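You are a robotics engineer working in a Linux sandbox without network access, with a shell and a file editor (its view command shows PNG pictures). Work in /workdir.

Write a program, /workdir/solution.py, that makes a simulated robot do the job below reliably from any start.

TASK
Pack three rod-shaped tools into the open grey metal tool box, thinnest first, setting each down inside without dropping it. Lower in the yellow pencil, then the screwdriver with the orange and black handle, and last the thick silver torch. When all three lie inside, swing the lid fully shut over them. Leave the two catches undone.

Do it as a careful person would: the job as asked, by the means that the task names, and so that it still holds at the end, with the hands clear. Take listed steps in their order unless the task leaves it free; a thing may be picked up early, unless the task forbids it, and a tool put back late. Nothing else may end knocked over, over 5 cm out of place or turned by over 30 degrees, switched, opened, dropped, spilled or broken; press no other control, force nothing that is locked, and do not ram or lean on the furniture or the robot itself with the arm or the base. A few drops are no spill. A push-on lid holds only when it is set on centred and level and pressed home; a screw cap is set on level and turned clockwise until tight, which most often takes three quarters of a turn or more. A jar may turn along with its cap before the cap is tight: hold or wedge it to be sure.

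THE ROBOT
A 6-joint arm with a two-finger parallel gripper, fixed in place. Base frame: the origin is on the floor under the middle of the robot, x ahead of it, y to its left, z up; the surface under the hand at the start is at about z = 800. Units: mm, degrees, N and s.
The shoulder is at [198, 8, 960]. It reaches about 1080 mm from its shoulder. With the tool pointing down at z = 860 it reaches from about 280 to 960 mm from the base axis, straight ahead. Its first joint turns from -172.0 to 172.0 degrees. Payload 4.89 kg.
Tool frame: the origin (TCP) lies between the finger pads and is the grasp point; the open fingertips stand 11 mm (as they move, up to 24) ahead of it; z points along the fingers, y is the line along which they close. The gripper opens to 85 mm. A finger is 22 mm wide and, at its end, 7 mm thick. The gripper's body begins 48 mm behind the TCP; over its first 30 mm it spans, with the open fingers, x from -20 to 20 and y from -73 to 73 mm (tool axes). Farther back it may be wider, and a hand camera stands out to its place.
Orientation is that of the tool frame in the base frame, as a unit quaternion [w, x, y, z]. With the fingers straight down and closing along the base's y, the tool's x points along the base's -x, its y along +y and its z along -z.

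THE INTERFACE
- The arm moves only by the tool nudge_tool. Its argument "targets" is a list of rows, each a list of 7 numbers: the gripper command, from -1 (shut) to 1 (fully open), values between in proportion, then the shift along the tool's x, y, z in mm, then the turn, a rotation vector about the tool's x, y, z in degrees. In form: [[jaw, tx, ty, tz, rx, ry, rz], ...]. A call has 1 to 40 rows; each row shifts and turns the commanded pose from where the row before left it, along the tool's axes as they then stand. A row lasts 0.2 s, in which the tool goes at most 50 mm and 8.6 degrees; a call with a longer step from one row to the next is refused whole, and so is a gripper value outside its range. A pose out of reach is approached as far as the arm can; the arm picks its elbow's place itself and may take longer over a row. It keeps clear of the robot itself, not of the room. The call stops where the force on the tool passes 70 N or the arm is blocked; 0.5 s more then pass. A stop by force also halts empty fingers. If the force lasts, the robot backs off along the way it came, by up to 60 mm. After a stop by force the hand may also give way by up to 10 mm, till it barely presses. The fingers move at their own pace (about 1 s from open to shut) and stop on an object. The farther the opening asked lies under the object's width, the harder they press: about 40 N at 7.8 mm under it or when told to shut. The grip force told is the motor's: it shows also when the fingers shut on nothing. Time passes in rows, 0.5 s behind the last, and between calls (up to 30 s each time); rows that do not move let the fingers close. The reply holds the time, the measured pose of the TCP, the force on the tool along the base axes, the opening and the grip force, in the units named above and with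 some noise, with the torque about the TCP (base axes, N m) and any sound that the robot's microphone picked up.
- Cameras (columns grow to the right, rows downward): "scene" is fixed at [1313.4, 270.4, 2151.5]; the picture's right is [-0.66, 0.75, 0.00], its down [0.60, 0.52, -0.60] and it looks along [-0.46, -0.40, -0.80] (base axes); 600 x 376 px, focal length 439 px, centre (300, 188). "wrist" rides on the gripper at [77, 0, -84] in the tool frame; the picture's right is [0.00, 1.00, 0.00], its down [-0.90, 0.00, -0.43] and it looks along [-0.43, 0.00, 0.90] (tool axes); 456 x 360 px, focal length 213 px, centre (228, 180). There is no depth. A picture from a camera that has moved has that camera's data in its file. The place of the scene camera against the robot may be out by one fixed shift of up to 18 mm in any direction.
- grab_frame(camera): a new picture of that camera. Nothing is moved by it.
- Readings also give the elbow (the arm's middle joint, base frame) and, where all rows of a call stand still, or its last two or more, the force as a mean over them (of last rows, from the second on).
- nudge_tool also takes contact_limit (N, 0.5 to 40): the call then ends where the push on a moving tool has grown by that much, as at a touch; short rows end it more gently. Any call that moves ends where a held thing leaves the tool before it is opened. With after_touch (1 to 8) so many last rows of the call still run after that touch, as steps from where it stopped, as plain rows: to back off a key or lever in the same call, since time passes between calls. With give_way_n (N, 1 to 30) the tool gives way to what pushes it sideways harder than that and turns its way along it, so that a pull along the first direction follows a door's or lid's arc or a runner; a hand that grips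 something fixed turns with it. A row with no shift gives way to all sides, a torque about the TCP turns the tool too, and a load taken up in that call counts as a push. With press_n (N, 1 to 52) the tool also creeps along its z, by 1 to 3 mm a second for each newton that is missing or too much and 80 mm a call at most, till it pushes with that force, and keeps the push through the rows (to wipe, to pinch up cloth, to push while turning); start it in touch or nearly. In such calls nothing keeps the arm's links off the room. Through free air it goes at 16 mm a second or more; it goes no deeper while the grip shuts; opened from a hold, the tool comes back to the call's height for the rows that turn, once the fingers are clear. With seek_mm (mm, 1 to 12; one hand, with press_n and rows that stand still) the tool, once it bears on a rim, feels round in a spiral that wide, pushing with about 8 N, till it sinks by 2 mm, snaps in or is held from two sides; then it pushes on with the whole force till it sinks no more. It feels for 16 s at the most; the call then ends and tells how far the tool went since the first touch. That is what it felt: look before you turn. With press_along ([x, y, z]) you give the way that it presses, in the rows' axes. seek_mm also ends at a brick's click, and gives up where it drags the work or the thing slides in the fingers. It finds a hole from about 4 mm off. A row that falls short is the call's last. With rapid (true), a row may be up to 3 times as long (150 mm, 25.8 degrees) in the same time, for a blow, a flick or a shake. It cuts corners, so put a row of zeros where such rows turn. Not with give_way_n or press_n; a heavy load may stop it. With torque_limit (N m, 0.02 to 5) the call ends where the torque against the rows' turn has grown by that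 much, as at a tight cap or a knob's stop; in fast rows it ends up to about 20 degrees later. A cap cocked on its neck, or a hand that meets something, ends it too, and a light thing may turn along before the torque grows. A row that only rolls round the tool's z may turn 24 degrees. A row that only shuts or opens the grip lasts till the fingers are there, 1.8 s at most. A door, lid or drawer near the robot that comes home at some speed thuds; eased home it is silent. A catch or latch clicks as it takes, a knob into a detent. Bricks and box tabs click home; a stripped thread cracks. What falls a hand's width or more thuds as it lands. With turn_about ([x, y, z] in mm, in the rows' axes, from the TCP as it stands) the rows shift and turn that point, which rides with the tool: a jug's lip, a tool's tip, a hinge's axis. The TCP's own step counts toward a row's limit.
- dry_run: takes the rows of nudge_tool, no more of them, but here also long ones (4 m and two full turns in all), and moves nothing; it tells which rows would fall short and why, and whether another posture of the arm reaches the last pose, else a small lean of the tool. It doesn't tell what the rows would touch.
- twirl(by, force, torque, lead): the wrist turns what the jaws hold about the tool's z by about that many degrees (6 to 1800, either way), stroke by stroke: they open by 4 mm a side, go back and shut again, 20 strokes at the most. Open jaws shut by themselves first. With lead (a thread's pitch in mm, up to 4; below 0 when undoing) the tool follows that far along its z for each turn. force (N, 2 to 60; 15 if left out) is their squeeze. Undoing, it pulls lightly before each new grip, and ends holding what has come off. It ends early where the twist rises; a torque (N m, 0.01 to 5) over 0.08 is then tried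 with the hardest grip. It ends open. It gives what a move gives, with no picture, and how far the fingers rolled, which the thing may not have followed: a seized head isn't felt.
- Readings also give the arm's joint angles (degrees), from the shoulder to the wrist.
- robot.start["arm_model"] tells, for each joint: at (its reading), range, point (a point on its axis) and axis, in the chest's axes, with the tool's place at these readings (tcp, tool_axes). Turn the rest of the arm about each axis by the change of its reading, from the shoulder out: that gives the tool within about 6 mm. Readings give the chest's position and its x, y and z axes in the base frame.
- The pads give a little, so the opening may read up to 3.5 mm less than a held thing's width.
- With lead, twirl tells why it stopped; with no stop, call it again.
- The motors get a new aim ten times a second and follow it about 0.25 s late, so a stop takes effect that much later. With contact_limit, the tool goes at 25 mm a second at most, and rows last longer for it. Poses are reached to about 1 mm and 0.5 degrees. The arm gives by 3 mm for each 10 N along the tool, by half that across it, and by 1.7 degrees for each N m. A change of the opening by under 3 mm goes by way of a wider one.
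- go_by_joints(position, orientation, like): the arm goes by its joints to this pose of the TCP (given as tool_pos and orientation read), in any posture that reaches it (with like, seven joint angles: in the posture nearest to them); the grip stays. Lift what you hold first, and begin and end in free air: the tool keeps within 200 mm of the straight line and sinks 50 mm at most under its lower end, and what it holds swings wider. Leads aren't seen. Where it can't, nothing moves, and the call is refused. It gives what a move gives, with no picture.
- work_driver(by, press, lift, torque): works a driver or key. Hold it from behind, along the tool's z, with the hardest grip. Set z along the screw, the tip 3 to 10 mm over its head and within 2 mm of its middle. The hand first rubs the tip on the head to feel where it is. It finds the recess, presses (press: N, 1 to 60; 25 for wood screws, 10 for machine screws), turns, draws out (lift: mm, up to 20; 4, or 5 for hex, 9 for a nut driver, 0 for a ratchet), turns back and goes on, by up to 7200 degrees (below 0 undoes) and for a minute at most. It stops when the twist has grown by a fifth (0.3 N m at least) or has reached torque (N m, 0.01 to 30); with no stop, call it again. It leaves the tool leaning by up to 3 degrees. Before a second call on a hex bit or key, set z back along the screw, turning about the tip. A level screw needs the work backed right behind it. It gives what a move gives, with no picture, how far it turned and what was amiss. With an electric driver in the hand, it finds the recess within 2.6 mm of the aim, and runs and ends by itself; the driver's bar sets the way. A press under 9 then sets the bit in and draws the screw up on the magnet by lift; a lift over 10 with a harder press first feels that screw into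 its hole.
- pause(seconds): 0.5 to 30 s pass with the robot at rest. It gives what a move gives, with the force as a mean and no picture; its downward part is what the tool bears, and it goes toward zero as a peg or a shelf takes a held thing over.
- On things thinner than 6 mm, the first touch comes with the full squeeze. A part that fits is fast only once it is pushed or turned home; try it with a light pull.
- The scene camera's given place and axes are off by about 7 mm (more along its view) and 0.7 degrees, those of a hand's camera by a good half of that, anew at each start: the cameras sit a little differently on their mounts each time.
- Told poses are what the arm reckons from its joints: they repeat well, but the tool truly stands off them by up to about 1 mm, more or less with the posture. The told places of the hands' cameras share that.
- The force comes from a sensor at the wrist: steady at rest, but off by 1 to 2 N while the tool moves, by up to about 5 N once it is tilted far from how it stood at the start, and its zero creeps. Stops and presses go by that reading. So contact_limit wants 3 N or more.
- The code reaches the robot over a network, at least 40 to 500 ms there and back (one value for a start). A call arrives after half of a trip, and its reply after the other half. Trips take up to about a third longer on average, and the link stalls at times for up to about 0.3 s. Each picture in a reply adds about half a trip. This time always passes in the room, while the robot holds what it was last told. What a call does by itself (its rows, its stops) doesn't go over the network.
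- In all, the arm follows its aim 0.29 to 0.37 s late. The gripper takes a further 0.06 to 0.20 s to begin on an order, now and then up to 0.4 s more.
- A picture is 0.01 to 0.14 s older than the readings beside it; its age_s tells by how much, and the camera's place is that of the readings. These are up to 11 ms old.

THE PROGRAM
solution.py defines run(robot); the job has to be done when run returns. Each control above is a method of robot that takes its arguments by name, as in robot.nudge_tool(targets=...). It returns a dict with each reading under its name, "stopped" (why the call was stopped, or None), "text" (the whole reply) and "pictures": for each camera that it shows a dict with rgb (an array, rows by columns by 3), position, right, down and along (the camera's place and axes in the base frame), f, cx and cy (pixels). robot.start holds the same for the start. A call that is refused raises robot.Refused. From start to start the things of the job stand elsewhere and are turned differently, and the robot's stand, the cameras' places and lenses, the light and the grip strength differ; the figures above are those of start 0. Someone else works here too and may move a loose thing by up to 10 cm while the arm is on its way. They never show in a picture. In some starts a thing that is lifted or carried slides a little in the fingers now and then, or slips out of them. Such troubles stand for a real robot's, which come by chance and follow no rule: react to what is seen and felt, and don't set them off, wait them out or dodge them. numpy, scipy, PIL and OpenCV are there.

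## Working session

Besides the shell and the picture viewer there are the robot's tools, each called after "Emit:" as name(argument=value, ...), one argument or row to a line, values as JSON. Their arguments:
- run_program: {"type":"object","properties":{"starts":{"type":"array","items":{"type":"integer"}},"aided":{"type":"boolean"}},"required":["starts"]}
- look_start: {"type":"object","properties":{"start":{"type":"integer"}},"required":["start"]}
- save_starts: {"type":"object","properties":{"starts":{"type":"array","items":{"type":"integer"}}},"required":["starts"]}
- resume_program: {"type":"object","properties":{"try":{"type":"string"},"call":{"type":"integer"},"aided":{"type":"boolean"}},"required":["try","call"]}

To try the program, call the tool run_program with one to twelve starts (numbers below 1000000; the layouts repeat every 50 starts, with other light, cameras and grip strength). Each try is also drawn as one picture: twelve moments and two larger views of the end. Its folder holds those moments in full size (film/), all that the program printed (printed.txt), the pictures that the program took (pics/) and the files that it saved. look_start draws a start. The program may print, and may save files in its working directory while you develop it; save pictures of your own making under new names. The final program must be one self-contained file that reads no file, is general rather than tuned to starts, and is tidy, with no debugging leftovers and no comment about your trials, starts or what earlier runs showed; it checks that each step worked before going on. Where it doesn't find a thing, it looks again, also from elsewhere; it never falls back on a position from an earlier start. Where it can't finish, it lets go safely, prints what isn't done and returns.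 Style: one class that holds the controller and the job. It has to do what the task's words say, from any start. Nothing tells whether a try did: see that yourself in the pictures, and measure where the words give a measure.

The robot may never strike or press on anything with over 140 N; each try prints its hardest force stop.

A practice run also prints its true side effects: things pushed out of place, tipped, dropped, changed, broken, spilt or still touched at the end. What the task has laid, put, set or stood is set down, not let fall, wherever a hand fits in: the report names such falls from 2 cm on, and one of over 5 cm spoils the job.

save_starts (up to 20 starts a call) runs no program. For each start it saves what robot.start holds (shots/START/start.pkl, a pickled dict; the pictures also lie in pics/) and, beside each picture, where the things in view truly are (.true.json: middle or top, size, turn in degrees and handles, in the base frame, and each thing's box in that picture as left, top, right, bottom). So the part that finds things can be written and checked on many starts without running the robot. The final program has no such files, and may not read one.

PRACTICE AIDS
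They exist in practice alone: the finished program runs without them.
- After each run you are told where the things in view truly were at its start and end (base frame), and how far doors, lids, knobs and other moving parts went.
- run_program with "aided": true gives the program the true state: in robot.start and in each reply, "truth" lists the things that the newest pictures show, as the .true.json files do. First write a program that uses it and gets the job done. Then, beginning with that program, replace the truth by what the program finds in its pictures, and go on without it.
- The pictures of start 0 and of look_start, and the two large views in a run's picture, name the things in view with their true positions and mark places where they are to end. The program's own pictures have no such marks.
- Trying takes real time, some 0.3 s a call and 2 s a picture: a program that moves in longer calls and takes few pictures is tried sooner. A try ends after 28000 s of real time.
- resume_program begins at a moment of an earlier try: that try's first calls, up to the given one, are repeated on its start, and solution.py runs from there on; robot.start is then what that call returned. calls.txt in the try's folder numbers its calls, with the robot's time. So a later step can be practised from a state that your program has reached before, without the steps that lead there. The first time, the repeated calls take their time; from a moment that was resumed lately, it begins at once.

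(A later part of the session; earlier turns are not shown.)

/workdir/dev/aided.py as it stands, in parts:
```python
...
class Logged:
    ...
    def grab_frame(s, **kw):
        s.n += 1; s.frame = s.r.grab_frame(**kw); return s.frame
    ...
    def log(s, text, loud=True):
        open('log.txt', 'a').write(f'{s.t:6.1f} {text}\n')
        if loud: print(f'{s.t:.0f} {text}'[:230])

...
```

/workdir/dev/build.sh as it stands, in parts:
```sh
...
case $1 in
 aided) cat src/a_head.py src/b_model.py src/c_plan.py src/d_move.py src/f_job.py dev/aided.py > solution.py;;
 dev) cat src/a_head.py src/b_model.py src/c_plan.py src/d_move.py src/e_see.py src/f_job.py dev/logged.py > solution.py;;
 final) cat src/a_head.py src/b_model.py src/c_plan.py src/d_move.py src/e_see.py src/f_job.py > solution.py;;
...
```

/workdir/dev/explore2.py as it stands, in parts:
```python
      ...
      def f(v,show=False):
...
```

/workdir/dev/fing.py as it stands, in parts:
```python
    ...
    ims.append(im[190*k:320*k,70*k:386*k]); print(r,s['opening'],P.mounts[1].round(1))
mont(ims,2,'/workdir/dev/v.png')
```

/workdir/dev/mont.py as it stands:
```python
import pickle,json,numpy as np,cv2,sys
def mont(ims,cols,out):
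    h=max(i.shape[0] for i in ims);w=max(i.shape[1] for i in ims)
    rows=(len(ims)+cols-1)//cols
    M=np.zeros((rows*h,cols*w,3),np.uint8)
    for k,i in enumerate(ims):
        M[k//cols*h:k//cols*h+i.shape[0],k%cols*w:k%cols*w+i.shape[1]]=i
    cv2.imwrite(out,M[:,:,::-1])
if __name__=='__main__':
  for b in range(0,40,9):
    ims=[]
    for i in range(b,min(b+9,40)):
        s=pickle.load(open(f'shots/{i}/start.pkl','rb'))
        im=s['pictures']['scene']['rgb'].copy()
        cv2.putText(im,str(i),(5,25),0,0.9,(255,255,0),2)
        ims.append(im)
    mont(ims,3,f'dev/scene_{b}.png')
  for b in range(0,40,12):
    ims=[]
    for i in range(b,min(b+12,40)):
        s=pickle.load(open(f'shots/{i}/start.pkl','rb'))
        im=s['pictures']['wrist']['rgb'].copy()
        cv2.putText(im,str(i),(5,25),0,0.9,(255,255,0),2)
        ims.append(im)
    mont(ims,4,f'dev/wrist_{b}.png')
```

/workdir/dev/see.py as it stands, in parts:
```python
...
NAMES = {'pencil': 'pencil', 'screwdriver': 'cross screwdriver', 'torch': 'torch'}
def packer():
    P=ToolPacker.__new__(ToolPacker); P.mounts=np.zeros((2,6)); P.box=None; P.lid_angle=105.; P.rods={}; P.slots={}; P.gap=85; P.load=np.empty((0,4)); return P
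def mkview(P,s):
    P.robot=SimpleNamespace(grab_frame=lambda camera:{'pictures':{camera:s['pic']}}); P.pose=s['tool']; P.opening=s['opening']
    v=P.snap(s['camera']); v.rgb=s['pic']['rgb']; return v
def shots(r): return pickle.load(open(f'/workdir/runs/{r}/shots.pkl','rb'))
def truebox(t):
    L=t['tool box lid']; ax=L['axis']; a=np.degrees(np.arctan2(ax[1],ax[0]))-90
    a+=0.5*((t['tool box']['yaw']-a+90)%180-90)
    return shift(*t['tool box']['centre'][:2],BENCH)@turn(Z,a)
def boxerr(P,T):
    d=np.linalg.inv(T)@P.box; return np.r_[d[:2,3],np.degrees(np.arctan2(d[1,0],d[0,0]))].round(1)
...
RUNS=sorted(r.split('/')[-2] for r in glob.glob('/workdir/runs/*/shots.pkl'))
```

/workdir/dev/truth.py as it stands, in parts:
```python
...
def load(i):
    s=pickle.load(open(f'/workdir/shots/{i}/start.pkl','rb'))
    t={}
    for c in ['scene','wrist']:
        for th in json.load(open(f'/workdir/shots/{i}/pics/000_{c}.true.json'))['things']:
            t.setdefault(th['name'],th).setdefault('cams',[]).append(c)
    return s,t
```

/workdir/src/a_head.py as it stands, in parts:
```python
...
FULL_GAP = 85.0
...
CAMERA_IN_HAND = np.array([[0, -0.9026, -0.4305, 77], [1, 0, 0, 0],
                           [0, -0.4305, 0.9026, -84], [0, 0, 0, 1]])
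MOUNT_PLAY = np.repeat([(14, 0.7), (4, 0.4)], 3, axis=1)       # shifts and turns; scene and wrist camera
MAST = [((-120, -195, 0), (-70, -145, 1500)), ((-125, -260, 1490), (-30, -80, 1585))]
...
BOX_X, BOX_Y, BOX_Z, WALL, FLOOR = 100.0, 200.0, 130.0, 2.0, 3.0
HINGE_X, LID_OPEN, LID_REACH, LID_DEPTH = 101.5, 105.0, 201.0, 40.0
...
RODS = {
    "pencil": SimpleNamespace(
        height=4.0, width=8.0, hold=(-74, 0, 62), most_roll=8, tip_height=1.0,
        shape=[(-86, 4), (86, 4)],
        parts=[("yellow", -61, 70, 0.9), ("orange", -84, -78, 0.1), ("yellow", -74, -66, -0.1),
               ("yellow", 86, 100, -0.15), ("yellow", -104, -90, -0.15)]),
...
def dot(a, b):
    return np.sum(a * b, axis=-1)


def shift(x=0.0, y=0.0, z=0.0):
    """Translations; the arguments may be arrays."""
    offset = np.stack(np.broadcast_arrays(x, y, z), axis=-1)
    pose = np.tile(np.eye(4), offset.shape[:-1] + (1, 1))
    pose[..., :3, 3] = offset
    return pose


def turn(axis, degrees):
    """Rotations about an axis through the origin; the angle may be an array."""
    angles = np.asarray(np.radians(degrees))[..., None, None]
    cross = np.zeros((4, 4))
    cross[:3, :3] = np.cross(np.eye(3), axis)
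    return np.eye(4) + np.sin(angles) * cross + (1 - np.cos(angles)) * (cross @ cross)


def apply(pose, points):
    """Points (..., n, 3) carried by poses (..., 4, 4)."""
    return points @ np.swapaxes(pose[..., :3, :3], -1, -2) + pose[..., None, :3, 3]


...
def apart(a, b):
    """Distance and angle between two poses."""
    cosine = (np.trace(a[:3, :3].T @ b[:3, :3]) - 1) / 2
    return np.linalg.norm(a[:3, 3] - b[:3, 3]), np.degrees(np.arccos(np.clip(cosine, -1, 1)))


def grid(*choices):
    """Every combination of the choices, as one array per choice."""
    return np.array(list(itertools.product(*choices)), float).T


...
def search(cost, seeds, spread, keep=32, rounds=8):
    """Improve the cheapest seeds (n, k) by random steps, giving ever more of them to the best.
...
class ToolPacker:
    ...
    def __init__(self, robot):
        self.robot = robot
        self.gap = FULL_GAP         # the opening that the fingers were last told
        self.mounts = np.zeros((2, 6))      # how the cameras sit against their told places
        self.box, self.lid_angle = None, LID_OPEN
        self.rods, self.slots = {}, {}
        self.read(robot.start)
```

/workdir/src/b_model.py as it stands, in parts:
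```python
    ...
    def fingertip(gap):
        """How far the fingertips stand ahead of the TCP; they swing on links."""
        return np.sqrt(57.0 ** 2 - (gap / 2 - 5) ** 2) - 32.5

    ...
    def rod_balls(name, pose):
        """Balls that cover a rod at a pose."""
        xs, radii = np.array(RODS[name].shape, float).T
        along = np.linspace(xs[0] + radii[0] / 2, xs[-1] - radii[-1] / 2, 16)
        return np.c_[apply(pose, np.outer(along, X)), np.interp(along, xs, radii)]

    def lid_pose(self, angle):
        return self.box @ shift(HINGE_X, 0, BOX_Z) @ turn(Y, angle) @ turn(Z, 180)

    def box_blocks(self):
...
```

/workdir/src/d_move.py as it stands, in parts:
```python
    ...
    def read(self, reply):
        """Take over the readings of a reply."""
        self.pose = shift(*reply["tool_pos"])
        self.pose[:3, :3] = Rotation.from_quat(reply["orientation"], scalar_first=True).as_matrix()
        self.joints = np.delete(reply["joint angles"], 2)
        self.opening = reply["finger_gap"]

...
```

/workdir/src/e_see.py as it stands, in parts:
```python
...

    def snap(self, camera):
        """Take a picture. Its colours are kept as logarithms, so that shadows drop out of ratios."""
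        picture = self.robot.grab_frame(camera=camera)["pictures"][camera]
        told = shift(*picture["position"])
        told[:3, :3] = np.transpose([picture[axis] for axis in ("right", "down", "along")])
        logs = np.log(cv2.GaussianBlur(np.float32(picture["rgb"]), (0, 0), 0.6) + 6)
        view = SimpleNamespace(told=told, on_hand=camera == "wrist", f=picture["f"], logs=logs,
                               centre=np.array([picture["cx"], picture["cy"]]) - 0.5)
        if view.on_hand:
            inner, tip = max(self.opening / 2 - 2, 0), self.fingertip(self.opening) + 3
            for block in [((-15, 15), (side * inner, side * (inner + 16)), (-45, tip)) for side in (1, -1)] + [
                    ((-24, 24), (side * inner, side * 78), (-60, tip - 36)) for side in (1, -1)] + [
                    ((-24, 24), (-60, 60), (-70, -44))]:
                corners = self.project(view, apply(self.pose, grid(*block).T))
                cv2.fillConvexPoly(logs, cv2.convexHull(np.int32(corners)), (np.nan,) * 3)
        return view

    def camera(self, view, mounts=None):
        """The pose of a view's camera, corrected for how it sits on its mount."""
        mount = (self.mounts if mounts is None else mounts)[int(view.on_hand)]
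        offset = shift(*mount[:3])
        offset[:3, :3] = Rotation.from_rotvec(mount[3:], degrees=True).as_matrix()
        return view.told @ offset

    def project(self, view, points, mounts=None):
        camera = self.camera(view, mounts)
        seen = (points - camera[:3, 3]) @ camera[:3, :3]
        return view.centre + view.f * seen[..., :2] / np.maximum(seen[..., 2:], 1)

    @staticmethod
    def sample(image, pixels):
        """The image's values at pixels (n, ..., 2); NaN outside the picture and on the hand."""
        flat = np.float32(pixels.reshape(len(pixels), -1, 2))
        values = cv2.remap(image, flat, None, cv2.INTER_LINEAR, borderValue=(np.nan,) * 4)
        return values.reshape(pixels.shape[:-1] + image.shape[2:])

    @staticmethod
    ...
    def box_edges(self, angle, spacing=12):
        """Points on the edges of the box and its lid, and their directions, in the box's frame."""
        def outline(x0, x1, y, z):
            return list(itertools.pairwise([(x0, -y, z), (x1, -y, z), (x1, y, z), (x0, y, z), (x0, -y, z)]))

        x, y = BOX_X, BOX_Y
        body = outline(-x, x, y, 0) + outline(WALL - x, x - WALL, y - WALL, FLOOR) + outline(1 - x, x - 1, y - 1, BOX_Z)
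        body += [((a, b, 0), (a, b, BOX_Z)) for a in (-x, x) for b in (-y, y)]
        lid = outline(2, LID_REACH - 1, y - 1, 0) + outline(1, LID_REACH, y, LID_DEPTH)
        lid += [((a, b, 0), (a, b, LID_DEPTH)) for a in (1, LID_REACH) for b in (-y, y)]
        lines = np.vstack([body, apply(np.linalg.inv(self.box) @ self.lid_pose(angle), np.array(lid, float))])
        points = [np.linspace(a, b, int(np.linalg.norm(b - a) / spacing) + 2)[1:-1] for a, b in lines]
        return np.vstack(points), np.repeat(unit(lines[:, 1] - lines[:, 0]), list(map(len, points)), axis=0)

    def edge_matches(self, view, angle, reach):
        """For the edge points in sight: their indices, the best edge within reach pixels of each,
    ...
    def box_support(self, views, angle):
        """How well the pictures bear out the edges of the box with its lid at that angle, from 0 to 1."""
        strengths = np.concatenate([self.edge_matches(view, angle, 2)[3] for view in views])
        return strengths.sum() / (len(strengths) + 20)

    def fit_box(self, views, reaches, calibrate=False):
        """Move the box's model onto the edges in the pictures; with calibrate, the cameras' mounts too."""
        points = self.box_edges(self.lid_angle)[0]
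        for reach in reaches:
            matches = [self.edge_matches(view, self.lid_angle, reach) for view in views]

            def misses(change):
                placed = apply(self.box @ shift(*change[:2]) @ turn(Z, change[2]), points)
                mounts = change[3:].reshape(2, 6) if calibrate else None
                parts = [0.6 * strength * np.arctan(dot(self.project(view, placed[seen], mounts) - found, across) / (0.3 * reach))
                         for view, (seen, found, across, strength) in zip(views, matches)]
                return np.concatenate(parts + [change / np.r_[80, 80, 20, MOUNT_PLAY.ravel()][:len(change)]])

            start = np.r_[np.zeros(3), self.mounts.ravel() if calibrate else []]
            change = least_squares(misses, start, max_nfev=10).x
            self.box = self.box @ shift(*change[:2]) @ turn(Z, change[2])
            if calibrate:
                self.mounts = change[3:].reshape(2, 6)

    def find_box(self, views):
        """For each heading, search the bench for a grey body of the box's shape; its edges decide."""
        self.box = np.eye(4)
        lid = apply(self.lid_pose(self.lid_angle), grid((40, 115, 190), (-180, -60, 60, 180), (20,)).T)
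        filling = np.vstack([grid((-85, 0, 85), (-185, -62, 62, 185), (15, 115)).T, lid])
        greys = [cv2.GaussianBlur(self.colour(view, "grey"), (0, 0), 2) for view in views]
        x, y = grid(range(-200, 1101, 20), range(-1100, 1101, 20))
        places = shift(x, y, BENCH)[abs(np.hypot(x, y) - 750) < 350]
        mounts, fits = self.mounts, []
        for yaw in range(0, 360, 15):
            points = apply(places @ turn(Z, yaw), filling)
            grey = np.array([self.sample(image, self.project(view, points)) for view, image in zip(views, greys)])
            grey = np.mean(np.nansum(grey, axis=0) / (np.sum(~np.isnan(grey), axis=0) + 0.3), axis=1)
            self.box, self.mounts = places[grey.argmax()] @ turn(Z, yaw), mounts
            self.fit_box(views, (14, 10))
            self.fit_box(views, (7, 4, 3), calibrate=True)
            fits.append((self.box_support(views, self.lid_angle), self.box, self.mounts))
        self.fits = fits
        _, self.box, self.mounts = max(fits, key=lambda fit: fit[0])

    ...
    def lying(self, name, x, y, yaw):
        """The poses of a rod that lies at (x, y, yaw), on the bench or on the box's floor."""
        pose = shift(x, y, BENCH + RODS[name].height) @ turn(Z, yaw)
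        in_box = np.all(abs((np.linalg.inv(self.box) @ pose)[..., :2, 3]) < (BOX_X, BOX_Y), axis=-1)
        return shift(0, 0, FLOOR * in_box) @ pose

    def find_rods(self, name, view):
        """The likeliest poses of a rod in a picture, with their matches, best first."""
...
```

```bash
cd /workdir; python3 - <<'E'
s=open('src/e_see.py').read()
old=s[s.index("    def snap("):s.index("    def camera(")]
new='''    def snap(self, camera):
        """Take a picture. Its colours are kept as logarithms, so that shadows drop out of ratios."""
        picture = self.robot.grab_frame(camera=camera)["pictures"][camera]
        told = shift(*picture["position"])
        told[:3, :3] = np.transpose([picture[axis] for axis in ("right", "down", "along")])
        logs = np.log(cv2.GaussianBlur(np.float32(picture["rgb"]), (0, 0), 0.6) + 6)
        view = SimpleNamespace(told=told, on_hand=camera == "wrist", f=picture["f"], rgb=picture["rgb"], logs=logs,
                               centre=np.array([picture["cx"], picture["cy"]]) - 0.5)
        if view.on_hand:
            inner, tip = max(self.opening / 2 - 1.5, 0), self.fingertip(self.opening) + 2
            blocks = [((-24, 24), (-60, 60), (-80, -62))]
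            for side in (1, -1):
                blocks += [((-13, 13), (side * inner, side * (inner + 12)), (-45, tip)),
                           ((-15, 15), (side * (inner + 3), side * (inner + 38)), (-70, tip - 38))]
            for block in blocks:
                corners = self.project(view, apply(self.pose, grid(*block).T))
                cv2.fillConvexPoly(logs, cv2.convexHull(np.int32(corners)), (np.nan,) * 3)
        return view

    def calibrate(self, views):
        """Find how the hand's camera is shifted on its mount, by the dark pads of the open fingers."""
        image = cv2.GaussianBlur(np.float32(np.max([view.rgb for view in views], axis=0).mean(axis=2)), (0, 0), 1)
        outline = np.vstack([np.linspace((8, 0, 11), (-8, 0, 11), 10), np.linspace((-10.5, 0, 7), (-10.5, 0, -19), 10)])
        across = np.outer(FULL_GAP / 2 + np.array([2, 0.4, -0.4]), (1, -1))
        probes = apply(np.linalg.inv(CAMERA_IN_HAND), outline + across[..., None, None] * Y)

        def cost(*offset):
            seen = probes - np.transpose(offset)[:, None, None, None]
            values = self.sample(image, views[0].centre + views[0].f * seen[..., :2] / seen[..., 2:])
            return -np.mean((values[:, 0] < 60) * np.tanh((values[:, 2] - values[:, 1]) / 60), axis=(1, 2))

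        self.mounts[1, :3] = search(cost, grid(*[np.arange(-15, 15.1, 1.5)] * 3).T, (1, 1, 1), keep=16)[0][0]
        self.likely_mounts = self.mounts.copy()

'''
s=s.replace(old,new)
s=s.replace('''                mounts = change[3:].reshape(2, 6) if calibrate else None
''','''                mounts = self.likely_mounts + change[3:].reshape(2, 6) if calibrate else None
''')
s=s.replace("self.mounts.ravel() if calibrate else []","(self.mounts - self.likely_mounts).ravel() if calibrate else []")
s=s.replace("self.mounts = change[3:].reshape(2, 6)","self.mounts = self.likely_mounts + change[3:].reshape(2, 6)")
open('src/e_see.py','w').write(s)
s=open('src/a_head.py').read()
s=s.replace("(14, 0.7), (4, 0.4)","(14, 0.7), (0.7, 0.4)")
s=s.replace("        self.box, self.lid_angle = None","        self.likely_mounts = np.zeros((2, 6))\n        self.box, self.lid_angle = None")
open('src/a_head.py','w').write(s)
E
cd dev; sed -i 's/P.mounts=np.zeros((2,6));/P.mounts=np.zeros((2,6)); P.likely_mounts=np.zeros((2,6));/' see.py
cat >> see.py <<'E'
def setup(r,fit=True):
    S=shots(r); P=packer(); P.calibrate([mkview(P,s) for s in S[1:4]]); V=[mkview(P,s) for s in S[:7]]
    T=truebox(next(s['truth'] for s in S if 'tool box lid' in s['truth'] and 'tool box' in s['truth']))
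    if fit: P.box=T; P.fit_box(V[1:7],(8,5,3,2,2),True)
    return S,P,V,T
E
cat > box_test2.py <<'E'
from see import *
from multiprocessing import Pool
def one(r):
    S,P,V,T=setup(r,False)
    t0=time.time(); P.find_box(V[1:5]); e0=boxerr(P,T); s0=P.box_support(V[1:5],105); t1=time.time()-t0
    good=[f[0] for f in P.fits if apart(f[1],T)[0]<15 and apart(f[1],T)[1]<3]; bad=[f[0] for f in P.fits if not(apart(f[1],T)[0]<15 and apart(f[1],T)[1]<3)]
    P.fit_box(V[1:7],(8,5,3,2,2),True)
    return f'{r} {e0} {s0:.2f} n{len(good)} bad {max(bad):.2f} {t1:.0f}s | {boxerr(P,T)} {P.box_support(V[5:7],105):.2f} {(P.mounts-P.likely_mounts)[1].round(1)}'
if __name__=='__main__':
    for l in Pool(2).imap(one,RUNS): print(l,flush=True)
E
OMP_NUM_THREADS=1 python3 box_test2.py
```

```text
009_start6 [ 1.4 -2.4 -0.1] 0.68 n3 bad 0.43 6s | [ 0.9 -2.6  0. ] 0.63 [-0.  -0.1 -1.4 -0.3 -0.  -0.5]
010_start14 [-3.8  0.1 -0.1] 0.72 n3 bad 0.37 6s | [ 0.3 -0.6 -0.1] 0.72 [ 0.4 -0.4 -1.  -0.2 -0.1 -0. ]
010_start20 [-0.4 -0.7 -0.3] 0.57 n2 bad 0.42 6s | [ 1.4 -0.9 -0.2] 0.57 [ 0.1 -0.1 -1.7 -0.2 -0.2  0.1]
010_start3 [-4.8  0.3 -0. ] 0.63 n2 bad 0.47 6s | [ 0.1 -1.3  0. ] 0.62 [-0.2  0.1 -1.4 -0.3  0.1 -0.3]
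010_start38 [ 0.5 -1.4  0.1] 0.70 n2 bad 0.56 7s | [ 2.4 -0.3  0.1] 0.69 [-0.2  0.6 -2.3  0.   0.2  0.6]
010_start5 [-2.4  1.8 -0.7] 0.65 n1 bad 0.12 7s | [ 2.   0.9 -0.3] 0.67 [ 0.3  0.2 -2.1  0.2  0.2 -0.1]
010_start9 [-1.4 -5.1 -0.1] 0.73 n3 bad 0.42 7s | [-0.2 -1.2 -0.3] 0.68 [ 0.2  0.7  0.2 -0.1  0.3 -0.1]
012_start50 [-0.2  1.9 -0.4] 0.70 n2 bad 0.35 7s | [ 1.7  1.6 -0.1] 0.73 [ 0.2  0.5 -1.7  0.  -0.   0.2]
012_start51 [-3.2 -1.2 -0.1] 0.61 n3 bad 0.42 7s | [ 1.1 -1.  -0.1] 0.68 [-0.3  0.5 -1.3  0.  -0.1 -0.2]
012_start52 [-1.7 -1.4 -0. ] 0.64 n2 bad 0.45 7s | [ 0.9 -1.9  0.1] 0.61 [ 0.3  0.2 -2.1  0.3  0.2 -0.2]
012_start54 [ 1.6  1.  -0.1] 0.69 n2 bad 0.54 7s | [ 1.2 -2.  -0.1] 0.64 [-0.2  0.4 -1.7  0.1 -0.2 -0.1]
012_start57 [ 1.  -1.6 -0.1] 0.63 n2 bad 0.34 7s | [ 1.9 -1.8 -0. ] 0.65 [-0.   0.6 -1.8  0.2 -0.3  0.1]
012_start58 [ 0.3  5.2 -0.4] 0.68 n2 bad 0.32 6s | [ 1.3  1.9 -0.1] 0.63 [ 0.  -0.3 -2.1 -0.   0.1  0. ]
012_start60 [ 2.   2.6 -0.7] 0.61 n2 bad 0.32 7s | [ 1.1  1.2 -0.5] 0.62 [-0.  -0.  -1.9 -0.1 -0.6  0.1]
012_start61 [-0.2  0.7 -0. ] 0.70 n2 bad 0.52 7s | [ 0.5  3.4 -0.3] 0.59 [-0.1  0.8 -0.8  0.4 -0.   0.7]
012_start62 [-4.3 -2.4 -0.2] 0.67 n1 bad 0.41 7s | [ 0.5 -1.2  0. ] 0.67 [ 0.2 -0.1 -1.3 -0.2 -0.4 -0.1]
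012_start63 [ 2.2  1.1 -0.6] 0.67 n3 bad 0.32 6s | [ 1.  -1.2 -0.5] 0.69 [ 0.3  0.1 -0.7 -0.  -0.1  0.3]
012_start65 [ 1.  -0.7  0. ] 0.65 n2 bad 0.26 7s | [1.9 0.7 0.1] 0.61 [-0.   0.2 -1.1 -0.2 -0.1 -0.3]
012_start66 [11.8 -3.4 -0.1] 0.56 n3 bad 0.44 6s | [ 8.6 -1.4  0. ] 0.40 [ 0.1 -0.2 -0.3  0.7  0.2  0.1]
```

```bash
cd /workdir/dev; cat > geo.py <<'E'
from see import *
def edges(q,counts=None):
    rx,ry,rz,fx,fy,fz,lr,ly,hx,hz,ang,ld=q
    def outline(x0,x1,y,z): return list(itertools.pairwise([(x0,-y,z),(x1,-y,z),(x1,y,z),(x0,y,z),(x0,-y,z)]))
    x,y=100,200
    body=outline(-x,x,y,0)+outline(-fx,fx,fy,fz)+outline(-rx,rx,ry,rz)+[((a,b,0),(a,b,rz)) for a in (-x,x) for b in (-y,y)]
    lid=outline(2,lr-1,ly-1,0)+outline(1,lr,ly,ld)+[((a,b,0),(a,b,ld)) for a in (1,lr) for b in (-ly,ly)]
    L=np.vstack([body,apply(shift(hx,0,hz)@turn(Y,ang)@turn(Z,180),np.array(lid,float))])
    if counts is None: return [int(np.linalg.norm(b-a)/12)+2 for a,b in L]
    return np.vstack([np.linspace(a,b,n)[1:-1] for (a,b),n in zip(L,counts)])
q0=np.array([99,199,130,98,198,3,201,200,101.5,130,105,40.]); counts=edges(q0); idx=np.repeat(np.arange(len(counts)),np.array(counts)-2)
D=[]
for r in RUNS:
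    S,P,V,T=setup(r); 
    if r=='012_start66': continue
    W=[V[i] for i in (1,2,3,5,6)]; D.append((P,W,[P.edge_matches(v,105,3) for v in W],T))
def res(z,detail=False):
    pts=edges(q0+z[:12],counts); out=[]; ids=[]
    for k,(P,W,M,T) in enumerate(D):
        c=z[14+6*k:20+6*k]; m=P.likely_mounts.copy(); m[1,1:3]+=z[12:14]; m[1,3:]=c[3:]
        pl=apply(T@shift(c[0],c[1])@turn(Z,c[2]),pts)
        for v,(se,fo,ac,st) in zip(W,M): out.append(0.6*st*np.arctan(dot(P.project(v,pl[se],m)-fo,ac)/1.0)); ids.append(idx[se])
    if detail: return np.concatenate(out),np.concatenate(ids)
    return np.concatenate(out+[z[:12]/2,z[12:14]/2,z[14:]/np.tile([.5,.5,.3,.4,.4,.4],len(D))])
o=least_squares(res,np.zeros(14+6*len(D)),max_nfev=15)
print((q0+o.x[:12]).round(1),o.x[12:14].round(1)); c=o.x[14:].reshape(-1,6); print(c.mean(0).round(2),c.std(0).round(2))
r,i=res(o.x,True); print([(k,int((i==k).sum()),round(float(np.sqrt(np.mean(r[i==k]**2))),2)) for k in np.unique(i).tolist()])
E
OMP_NUM_THREADS=2 python3 geo.py; python3 -c "
import pickle
S=pickle.load(open('/workdir/runs/012_start66/shots.pkl','rb'))
for k in ('tool box','tool box lid'): print(S[5]['truth'][k])"
```

```text
[ 98.1 198.  125.9  97.7 197.5   2.7 201.6 198.7 103.4 128.6 104.7  39.3] [ 0.3 -0.4]
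[-0.09 -0.   -0.06  0.05 -0.04 -0.05] [0.45 0.47 0.1  0.18 0.2  0.3 ]
[(0, 216, 0.16), (1, 93, 0.13), (2, 172, 0.23), (3, 413, 0.13), (4, 755, 0.18), (5, 1586, 0.18), (6, 824, 0.15), (7, 1656, 0.17), (8, 1030, 0.29), (9, 471, 0.22), (10, 1046, 0.22), (11, 2189, 0.21), (12, 219, 0.19), (13, 221, 0.18), (14, 120, 0.19), (15, 80, 0.26), (16, 782, 0.2), (17, 1542, 0.16), (18, 823, 0.2), (19, 1787, 0.28), (20, 201, 0.21), (21, 1159, 0.18), (22, 296, 0.2), (23, 188, 0.21), (24, 24, 0.2), (25, 36, 0.19), (26, 148, 0.34), (27, 141, 0.26)]
{'name': 'tool box', 'centre': [389.0, -835.0, 866.0], 'size': [209.0, 400.0, 133.0], 'yaw': -49.0, 'tilt': 0, 'foot_top_z': [800.0, 933.0]}
{'name': 'tool box lid', 'centre': [494.0, -956.0, 1025.0], 'handles': [[494.0, -956.0, 1135.0]], 'moves': 'turns', 'axis': [0.75, 0.66, 0.0], 'pivot': [455.0, -912.0, 930.0], 'now': 105.0, 'shut_open': [0.0, 105.0]}
```

```bash
cd /workdir; python3 - <<'E'
s=open('src/e_see.py').read()
old=s[s.index("        x, y = BOX_X, BOX_Y\n        body"):s.index("        lines = np.vstack([body")]
new='''        x, y = BOX_X - WALL, BOX_Y - WALL
        body = outline(-BOX_X, BOX_X, BOX_Y, 0) + outline(-x, x, y, FLOOR) + outline(-x, x, y, BOX_Z - 4)
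        body += [((a, b, 0), (a, b, BOX_Z)) for a in (-BOX_X, BOX_X) for b in (-BOX_Y, BOX_Y)]
        lid = outline(0, LID_REACH - 2, y, 1) + outline(0, LID_REACH - 1, y + 1, LID_DEPTH)
        lid += [((a, b, 0), (a, b, LID_DEPTH)) for a in (0, LID_REACH - 1) for b in (-y - 1, y + 1)]
'''
s=s.replace(old,new)
s=s.replace("""        outline = np.vstack([np.linspace((8, 0, 11), (-8, 0, 11), 10), np.linspace((-10.5, 0, 7), (-10.5, 0, -19), 10)])
""","""        outline = np.vstack([np.linspace((8, 0, 0), (-8, 0, 0), 10), np.linspace((-10.5, 0, -4), (-10.5, 0, -30), 10)])
        outline += self.fingertip(FULL_GAP) * Z
""")
open('src/e_see.py','w').write(s)
E
cd dev; OMP_NUM_THREADS=1 python3 box_test2.py
```

```text
multiprocessing.pool.RemoteTraceback: 
"""
Traceback (most recent call last):
  File "/workdir/dev/box_test2.py", line 5, in one
    t0=time.time(); P.find_box(V[1:5]); e0=boxerr(P,T); s0=P.box_support(V[1:5],105); t1=time.time()-t0
                    ~~~~~~~~~~^^^^^^^^
  File "<string>", line 772, in find_box
  File "<string>", line 752, in fit_box
  File "<string>", line 747, in misses
IndexError: index 540 is out of bounds for axis 0 with size 540
"""

The above exception was the direct cause of the following exception:

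Traceback (most recent call last):
  File "/workdir/dev/box_test2.py", line 10, in <module>
    for l in Pool(2).imap(one,RUNS): print(l,flush=True)
             ~~~~~~~~~~~~^^^^^^^^^^
IndexError: index 540 is out of bounds for axis 0 with size 540
```

```bash
cd /workdir; python3 - <<'E'
s=open('src/e_see.py').read()
s=s.replace("apply(np.linalg.inv(self.box) @ self.lid_pose(angle), np.array(lid, float))","apply(self.lid_on_box(angle), np.array(lid, float))")
s=s.replace("""        self.box = np.eye(4)
        lid = apply(self.lid_pose(self.lid_angle), grid""","""        lid = apply(self.lid_on_box(self.lid_angle), grid""")
open('src/e_see.py','w').write(s)
s=open('src/b_model.py').read()
s=s.replace("""    def lid_pose(self, angle):
        return self.box @ shift(HINGE_X, 0, BOX_Z) @ turn(Y, angle) @ turn(Z, 180)
""","""    @staticmethod
    def lid_on_box(angle):
        return shift(HINGE_X, 0, BOX_Z) @ turn(Y, angle) @ turn(Z, 180)

    def lid_pose(self, angle):
        return self.box @ self.lid_on_box(angle)
""")
open('src/b_model.py','w').write(s)
E
cd dev; OMP_NUM_THREADS=1 python3 box_test2.py
```

```text
009_start6 [ 3.5 -1.9 -0.1] 0.69 n4 bad 0.43 7s | [ 0.4 -0.8  0. ] 0.68 [-0.2 -0.3 -0.2 -0.2  0.  -0.6]
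010_start14 [-1.6  0.8 -0. ] 0.73 n3 bad 0.35 7s | [-0.4  0.4 -0. ] 0.74 [ 0.1 -0.4  0.5 -0.1 -0.1 -0. ]
010_start20 [ 0.5 -1.3 -0.1] 0.58 n2 bad 0.42 7s | [ 0.1 -0.4 -0.1] 0.58 [ 0.1 -0.1 -0.1 -0.1 -0.2  0. ]
010_start3 [-1.3  0.  -0. ] 0.61 n2 bad 0.49 7s | [-1.2 -0.3 -0.2] 0.63 [ 0.  -0.2  0.6 -0.2 -0.  -0.2]
010_start38 [ 0.7 -0.9  0. ] 0.71 n2 bad 0.56 7s | [ 1.4 -0.6  0.1] 0.69 [ 0.1 -0.1 -0.4 -0.   0.2  0.7]
010_start5 [ 0.9  0.4 -0.2] 0.64 n1 bad 0.13 7s | [ 0.9  0.4 -0.2] 0.68 [-0.1  0.  -0.4  0.3  0.1 -0.2]
010_start9 [ 2.1 -2.8 -0.2] 0.74 n2 bad 0.39 7s | [ 0.4  0.4 -0.1] 0.75 [-0.3  0.4  0.3 -0.   0.4 -0.3]
012_start50 [3.5 2.8 0.1] 0.69 n2 bad 0.39 7s | [1.1 1.5 0. ] 0.74 [ 0.3  0.1  0.7  0.1 -0.   0.3]
012_start51 [ 0.7 -1.3 -0. ] 0.58 n1 bad 0.44 7s | [ 0.3 -0.7 -0.1] 0.70 [-0.5  0.1  0.4  0.  -0.  -0.3]
012_start52 [0.7 0.2 0.1] 0.62 n2 bad 0.43 7s | [ 0.1 -0.8  0. ] 0.66 [-0.3  0.3  0.1  0.5  0.2 -0.1]
012_start54 [ 1.8  1.2 -0.1] 0.68 n2 bad 0.55 7s | [-0.1 -0.2  0.1] 0.68 [-0.4  0.1 -0.3  0.1 -0.1 -0.2]
012_start57 [ 0.8 -1.2  0.1] 0.60 n2 bad 0.36 7s | [ 0.7 -0.6 -0. ] 0.65 [ 0.4 -0.1  0.4  0.2 -0.3 -0. ]
012_start58 [ 0.5  2.7 -0.3] 0.68 n3 bad 0.32 7s | [ 0.2  0.7 -0. ] 0.65 [-0.1 -0.4 -0.1  0.1  0.2 -0.1]
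012_start60 [ 1.4  2.8 -0.4] 0.62 n2 bad 0.27 8s | [ 0.1  1.5 -0.3] 0.63 [ 0.4 -0.6 -0.3 -0.1 -0.5  0. ]
012_start61 [ 0.3 -1.4 -0. ] 0.70 n2 bad 0.48 7s | [-0.2  1.8 -0.4] 0.67 [-0.3  0.7  0.8  0.4  0.   0.7]
012_start62 [-0.5 -0.4 -0.1] 0.68 n2 bad 0.38 7s | [-0.2 -1.   0. ] 0.70 [ 0.4 -0.   0.5 -0.  -0.4 -0.1]
012_start63 [ 2.6  2.1 -0.4] 0.66 n3 bad 0.31 7s | [ 0.2  0.4 -0.3] 0.71 [ 0.5 -0.2  0.2 -0.  -0.   0.1]
012_start65 [ 0.7 -0.6  0.2] 0.66 n2 bad 0.47 7s | [0.8 0.3 0.1] 0.63 [-0.2 -0.   0.  -0.2 -0.1 -0.5]
012_start66 [ 1.7 -2.6  0.1] 0.63 n2 bad 0.54 7s | [ 0.5 -0.5 -0.1] 0.62 [ 0.2  0.2 -0.7 -0.3  0.2  0.1]
```

```bash
cd /workdir/dev; cat > rod_test.py <<'E'
from see import *
from multiprocessing import Pool
def truerod(P,name,t): return P.lying(name,*t['centre'][:2],t['yaw'])
def err(P,name,a,b): return np.linalg.norm(P.rod_balls(name,a)-P.rod_balls(name,b),axis=1).max()
def one(r):
    S,P,V,T=setup(r); out=[]
    for k,s in enumerate(S):
        tag=s['tag']
        if k==0 or (s['doing'] is None and k>4): continue
        for name in (RODS if k<5 else [s['doing']]):
            t=s['truth'].get(NAMES[name])
            if t and t['centre'][2]>830: continue
            v=mkview(P,s); t0=time.time(); c=P.find_rods(name,v); dt=time.time()-t0
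            if t:
                tr=truerod(P,name,t); e=[err(P,name,p,tr) for _,p in c]; tol=40 if k<5 else 12
                good=[(m,x) for (m,_),x in zip(c,e) if x<tol]; bad=[m for (m,_),x in zip(c,e) if x>60]
                inbox=bool(np.all(abs((np.linalg.inv(T)@tr)[:2,3])<(100,200)))
                out.append(dict(r=r,k=k,name=name,kind='scene' if s['camera']=='scene' else 'survey' if k<5 else 'inbox' if inbox else tag.split('/')[-1],e=e[0],m=c[0][0],good=good[0][0] if good else 0,bad=max(bad+[0]),dt=dt,pose=c[0][1],true=tr))
            else: out.append(dict(r=r,k=k,name=name,kind='absent',e=999,m=c[0][0],good=0,bad=c[0][0],dt=dt,pose=c[0][1],true=None))
    return out
if __name__=='__main__':
    R=sum(Pool(2).map(one,RUNS,1),[]); pickle.dump(R,open('rod_res.pkl','wb'))
    for name in RODS:
        for kind in sorted({x['kind'] for x in R}):
            L=[x for x in R if x['name']==name and x['kind']==kind]
            if not L: continue
            q=lambda key,ps:np.percentile([x[key] for x in L],ps).round(2)
            print(name,kind,len(L),'right',sum(x['e']<(40 if kind in('scene','survey') else 8) for x in L),'e',q('e',[50,90]).round(1),'good',q('good',[0,10,50]),'bad',q('bad',[50,90,100]),'dt',q('dt',50))
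E
time OMP_NUM_THREADS=1 python3 rod_test.py
```

```text
pencil inbox 6 right 5 e [  1.2 108.6] good [0.55 0.63 0.72] bad [0.64 0.67 0.69] dt 0.47
pencil scene 19 right 18 e [ 3.2 10.6] good [0.   0.45 0.53] bad [0.49 0.55 0.63] dt 0.5
pencil snap 43 right 39 e [1.6 4.8] good [0.63 0.66 0.73] bad [0.66 0.74 0.79] dt 0.44
pencil survey 57 right 32 e [  3.7 995.6] good [0.   0.   0.33] bad [0.32 0.49 0.58] dt 0.43
screwdriver inbox 6 right 6 e [4.  5.2] good [0.51 0.51 0.52] bad [0.44 0.48 0.51] dt 0.45
screwdriver scene 19 right 17 e [  7.9 123. ] good [0.   0.41 0.59] bad [0.48 0.54 0.58] dt 0.5
screwdriver snap 30 right 22 e [ 4.2 44. ] good [0.   0.43 0.6 ] bad [0.46 0.54 0.61] dt 0.46
screwdriver survey 57 right 28 e [ 253.  1250.2] good [0.   0.   0.43] bad [0.46 0.56 0.61] dt 0.43
torch inbox 5 right 1 e [ 91.6 236. ] good [0.   0.17 0.53] bad [0.52 0.63 0.69] dt 0.37
torch scene 19 right 19 e [ 8.8 22.7] good [0.64 0.69 0.74] bad [0.7  0.78 0.82] dt 0.44
torch snap 33 right 27 e [4. 9.] good [0.44 0.66 0.73] bad [0.58 0.69 0.79] dt 0.38
torch survey 57 right 26 e [ 295.6 1543.8] good [0.   0.   0.48] bad [0.64 0.74 0.79] dt 0.38
real	1m23.587s
user	2m37.750s
sys	0m3.872s
```

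```bash
cd /workdir/dev; cat > rod_show.py <<'E'
from see import *
import functools
setup_=functools.cache(setup)
def draw(P,v,name,pose,col,im,k):
    px=P.project(v,apply(pose,np.outer([RODS[name].shape[0][0],RODS[name].shape[-1][0]],X)))
    a,b=[tuple(np.int32(np.round((p+.5)*k-.5))) for p in px]; cv2.circle(im,a,3,col,1); cv2.drawMarker(im,b,col,cv2.MARKER_CROSS,9,1)
def show(L,cols=4,k=1):
    ims=[]
    for x in L:
        S,P,V,T=setup_(x['r']); v=mkview(P,S[x['k']]); im=cv2.resize(v.rgb,None,fx=k,fy=k)
        if x['true'] is not None: draw(P,v,x['name'],x['true'],(0,255,0),im,k)
        draw(P,v,x['name'],x['pose'],(255,0,255),im,k)
        cv2.putText(im,f"{x['r'][9:]} {x['k']} {x['name'][:3]} e{x['e']:.0f} m{x['m']:.2f} g{x['good']:.2f}",(3,15),0,0.5,(255,255,0),1); ims.append(im)
    mont(ims,cols,'/workdir/dev/v.png')
if __name__=='__main__':
    R=pickle.load(open('rod_res.pkl','rb')); L=[x for x in R if eval(sys.argv[1],dict(x,np=np))]; print(len(L)); show(L[:20],5)
E
python3 rod_show.py "kind in ('snap','inbox') and e>8"
```

```text
23
```

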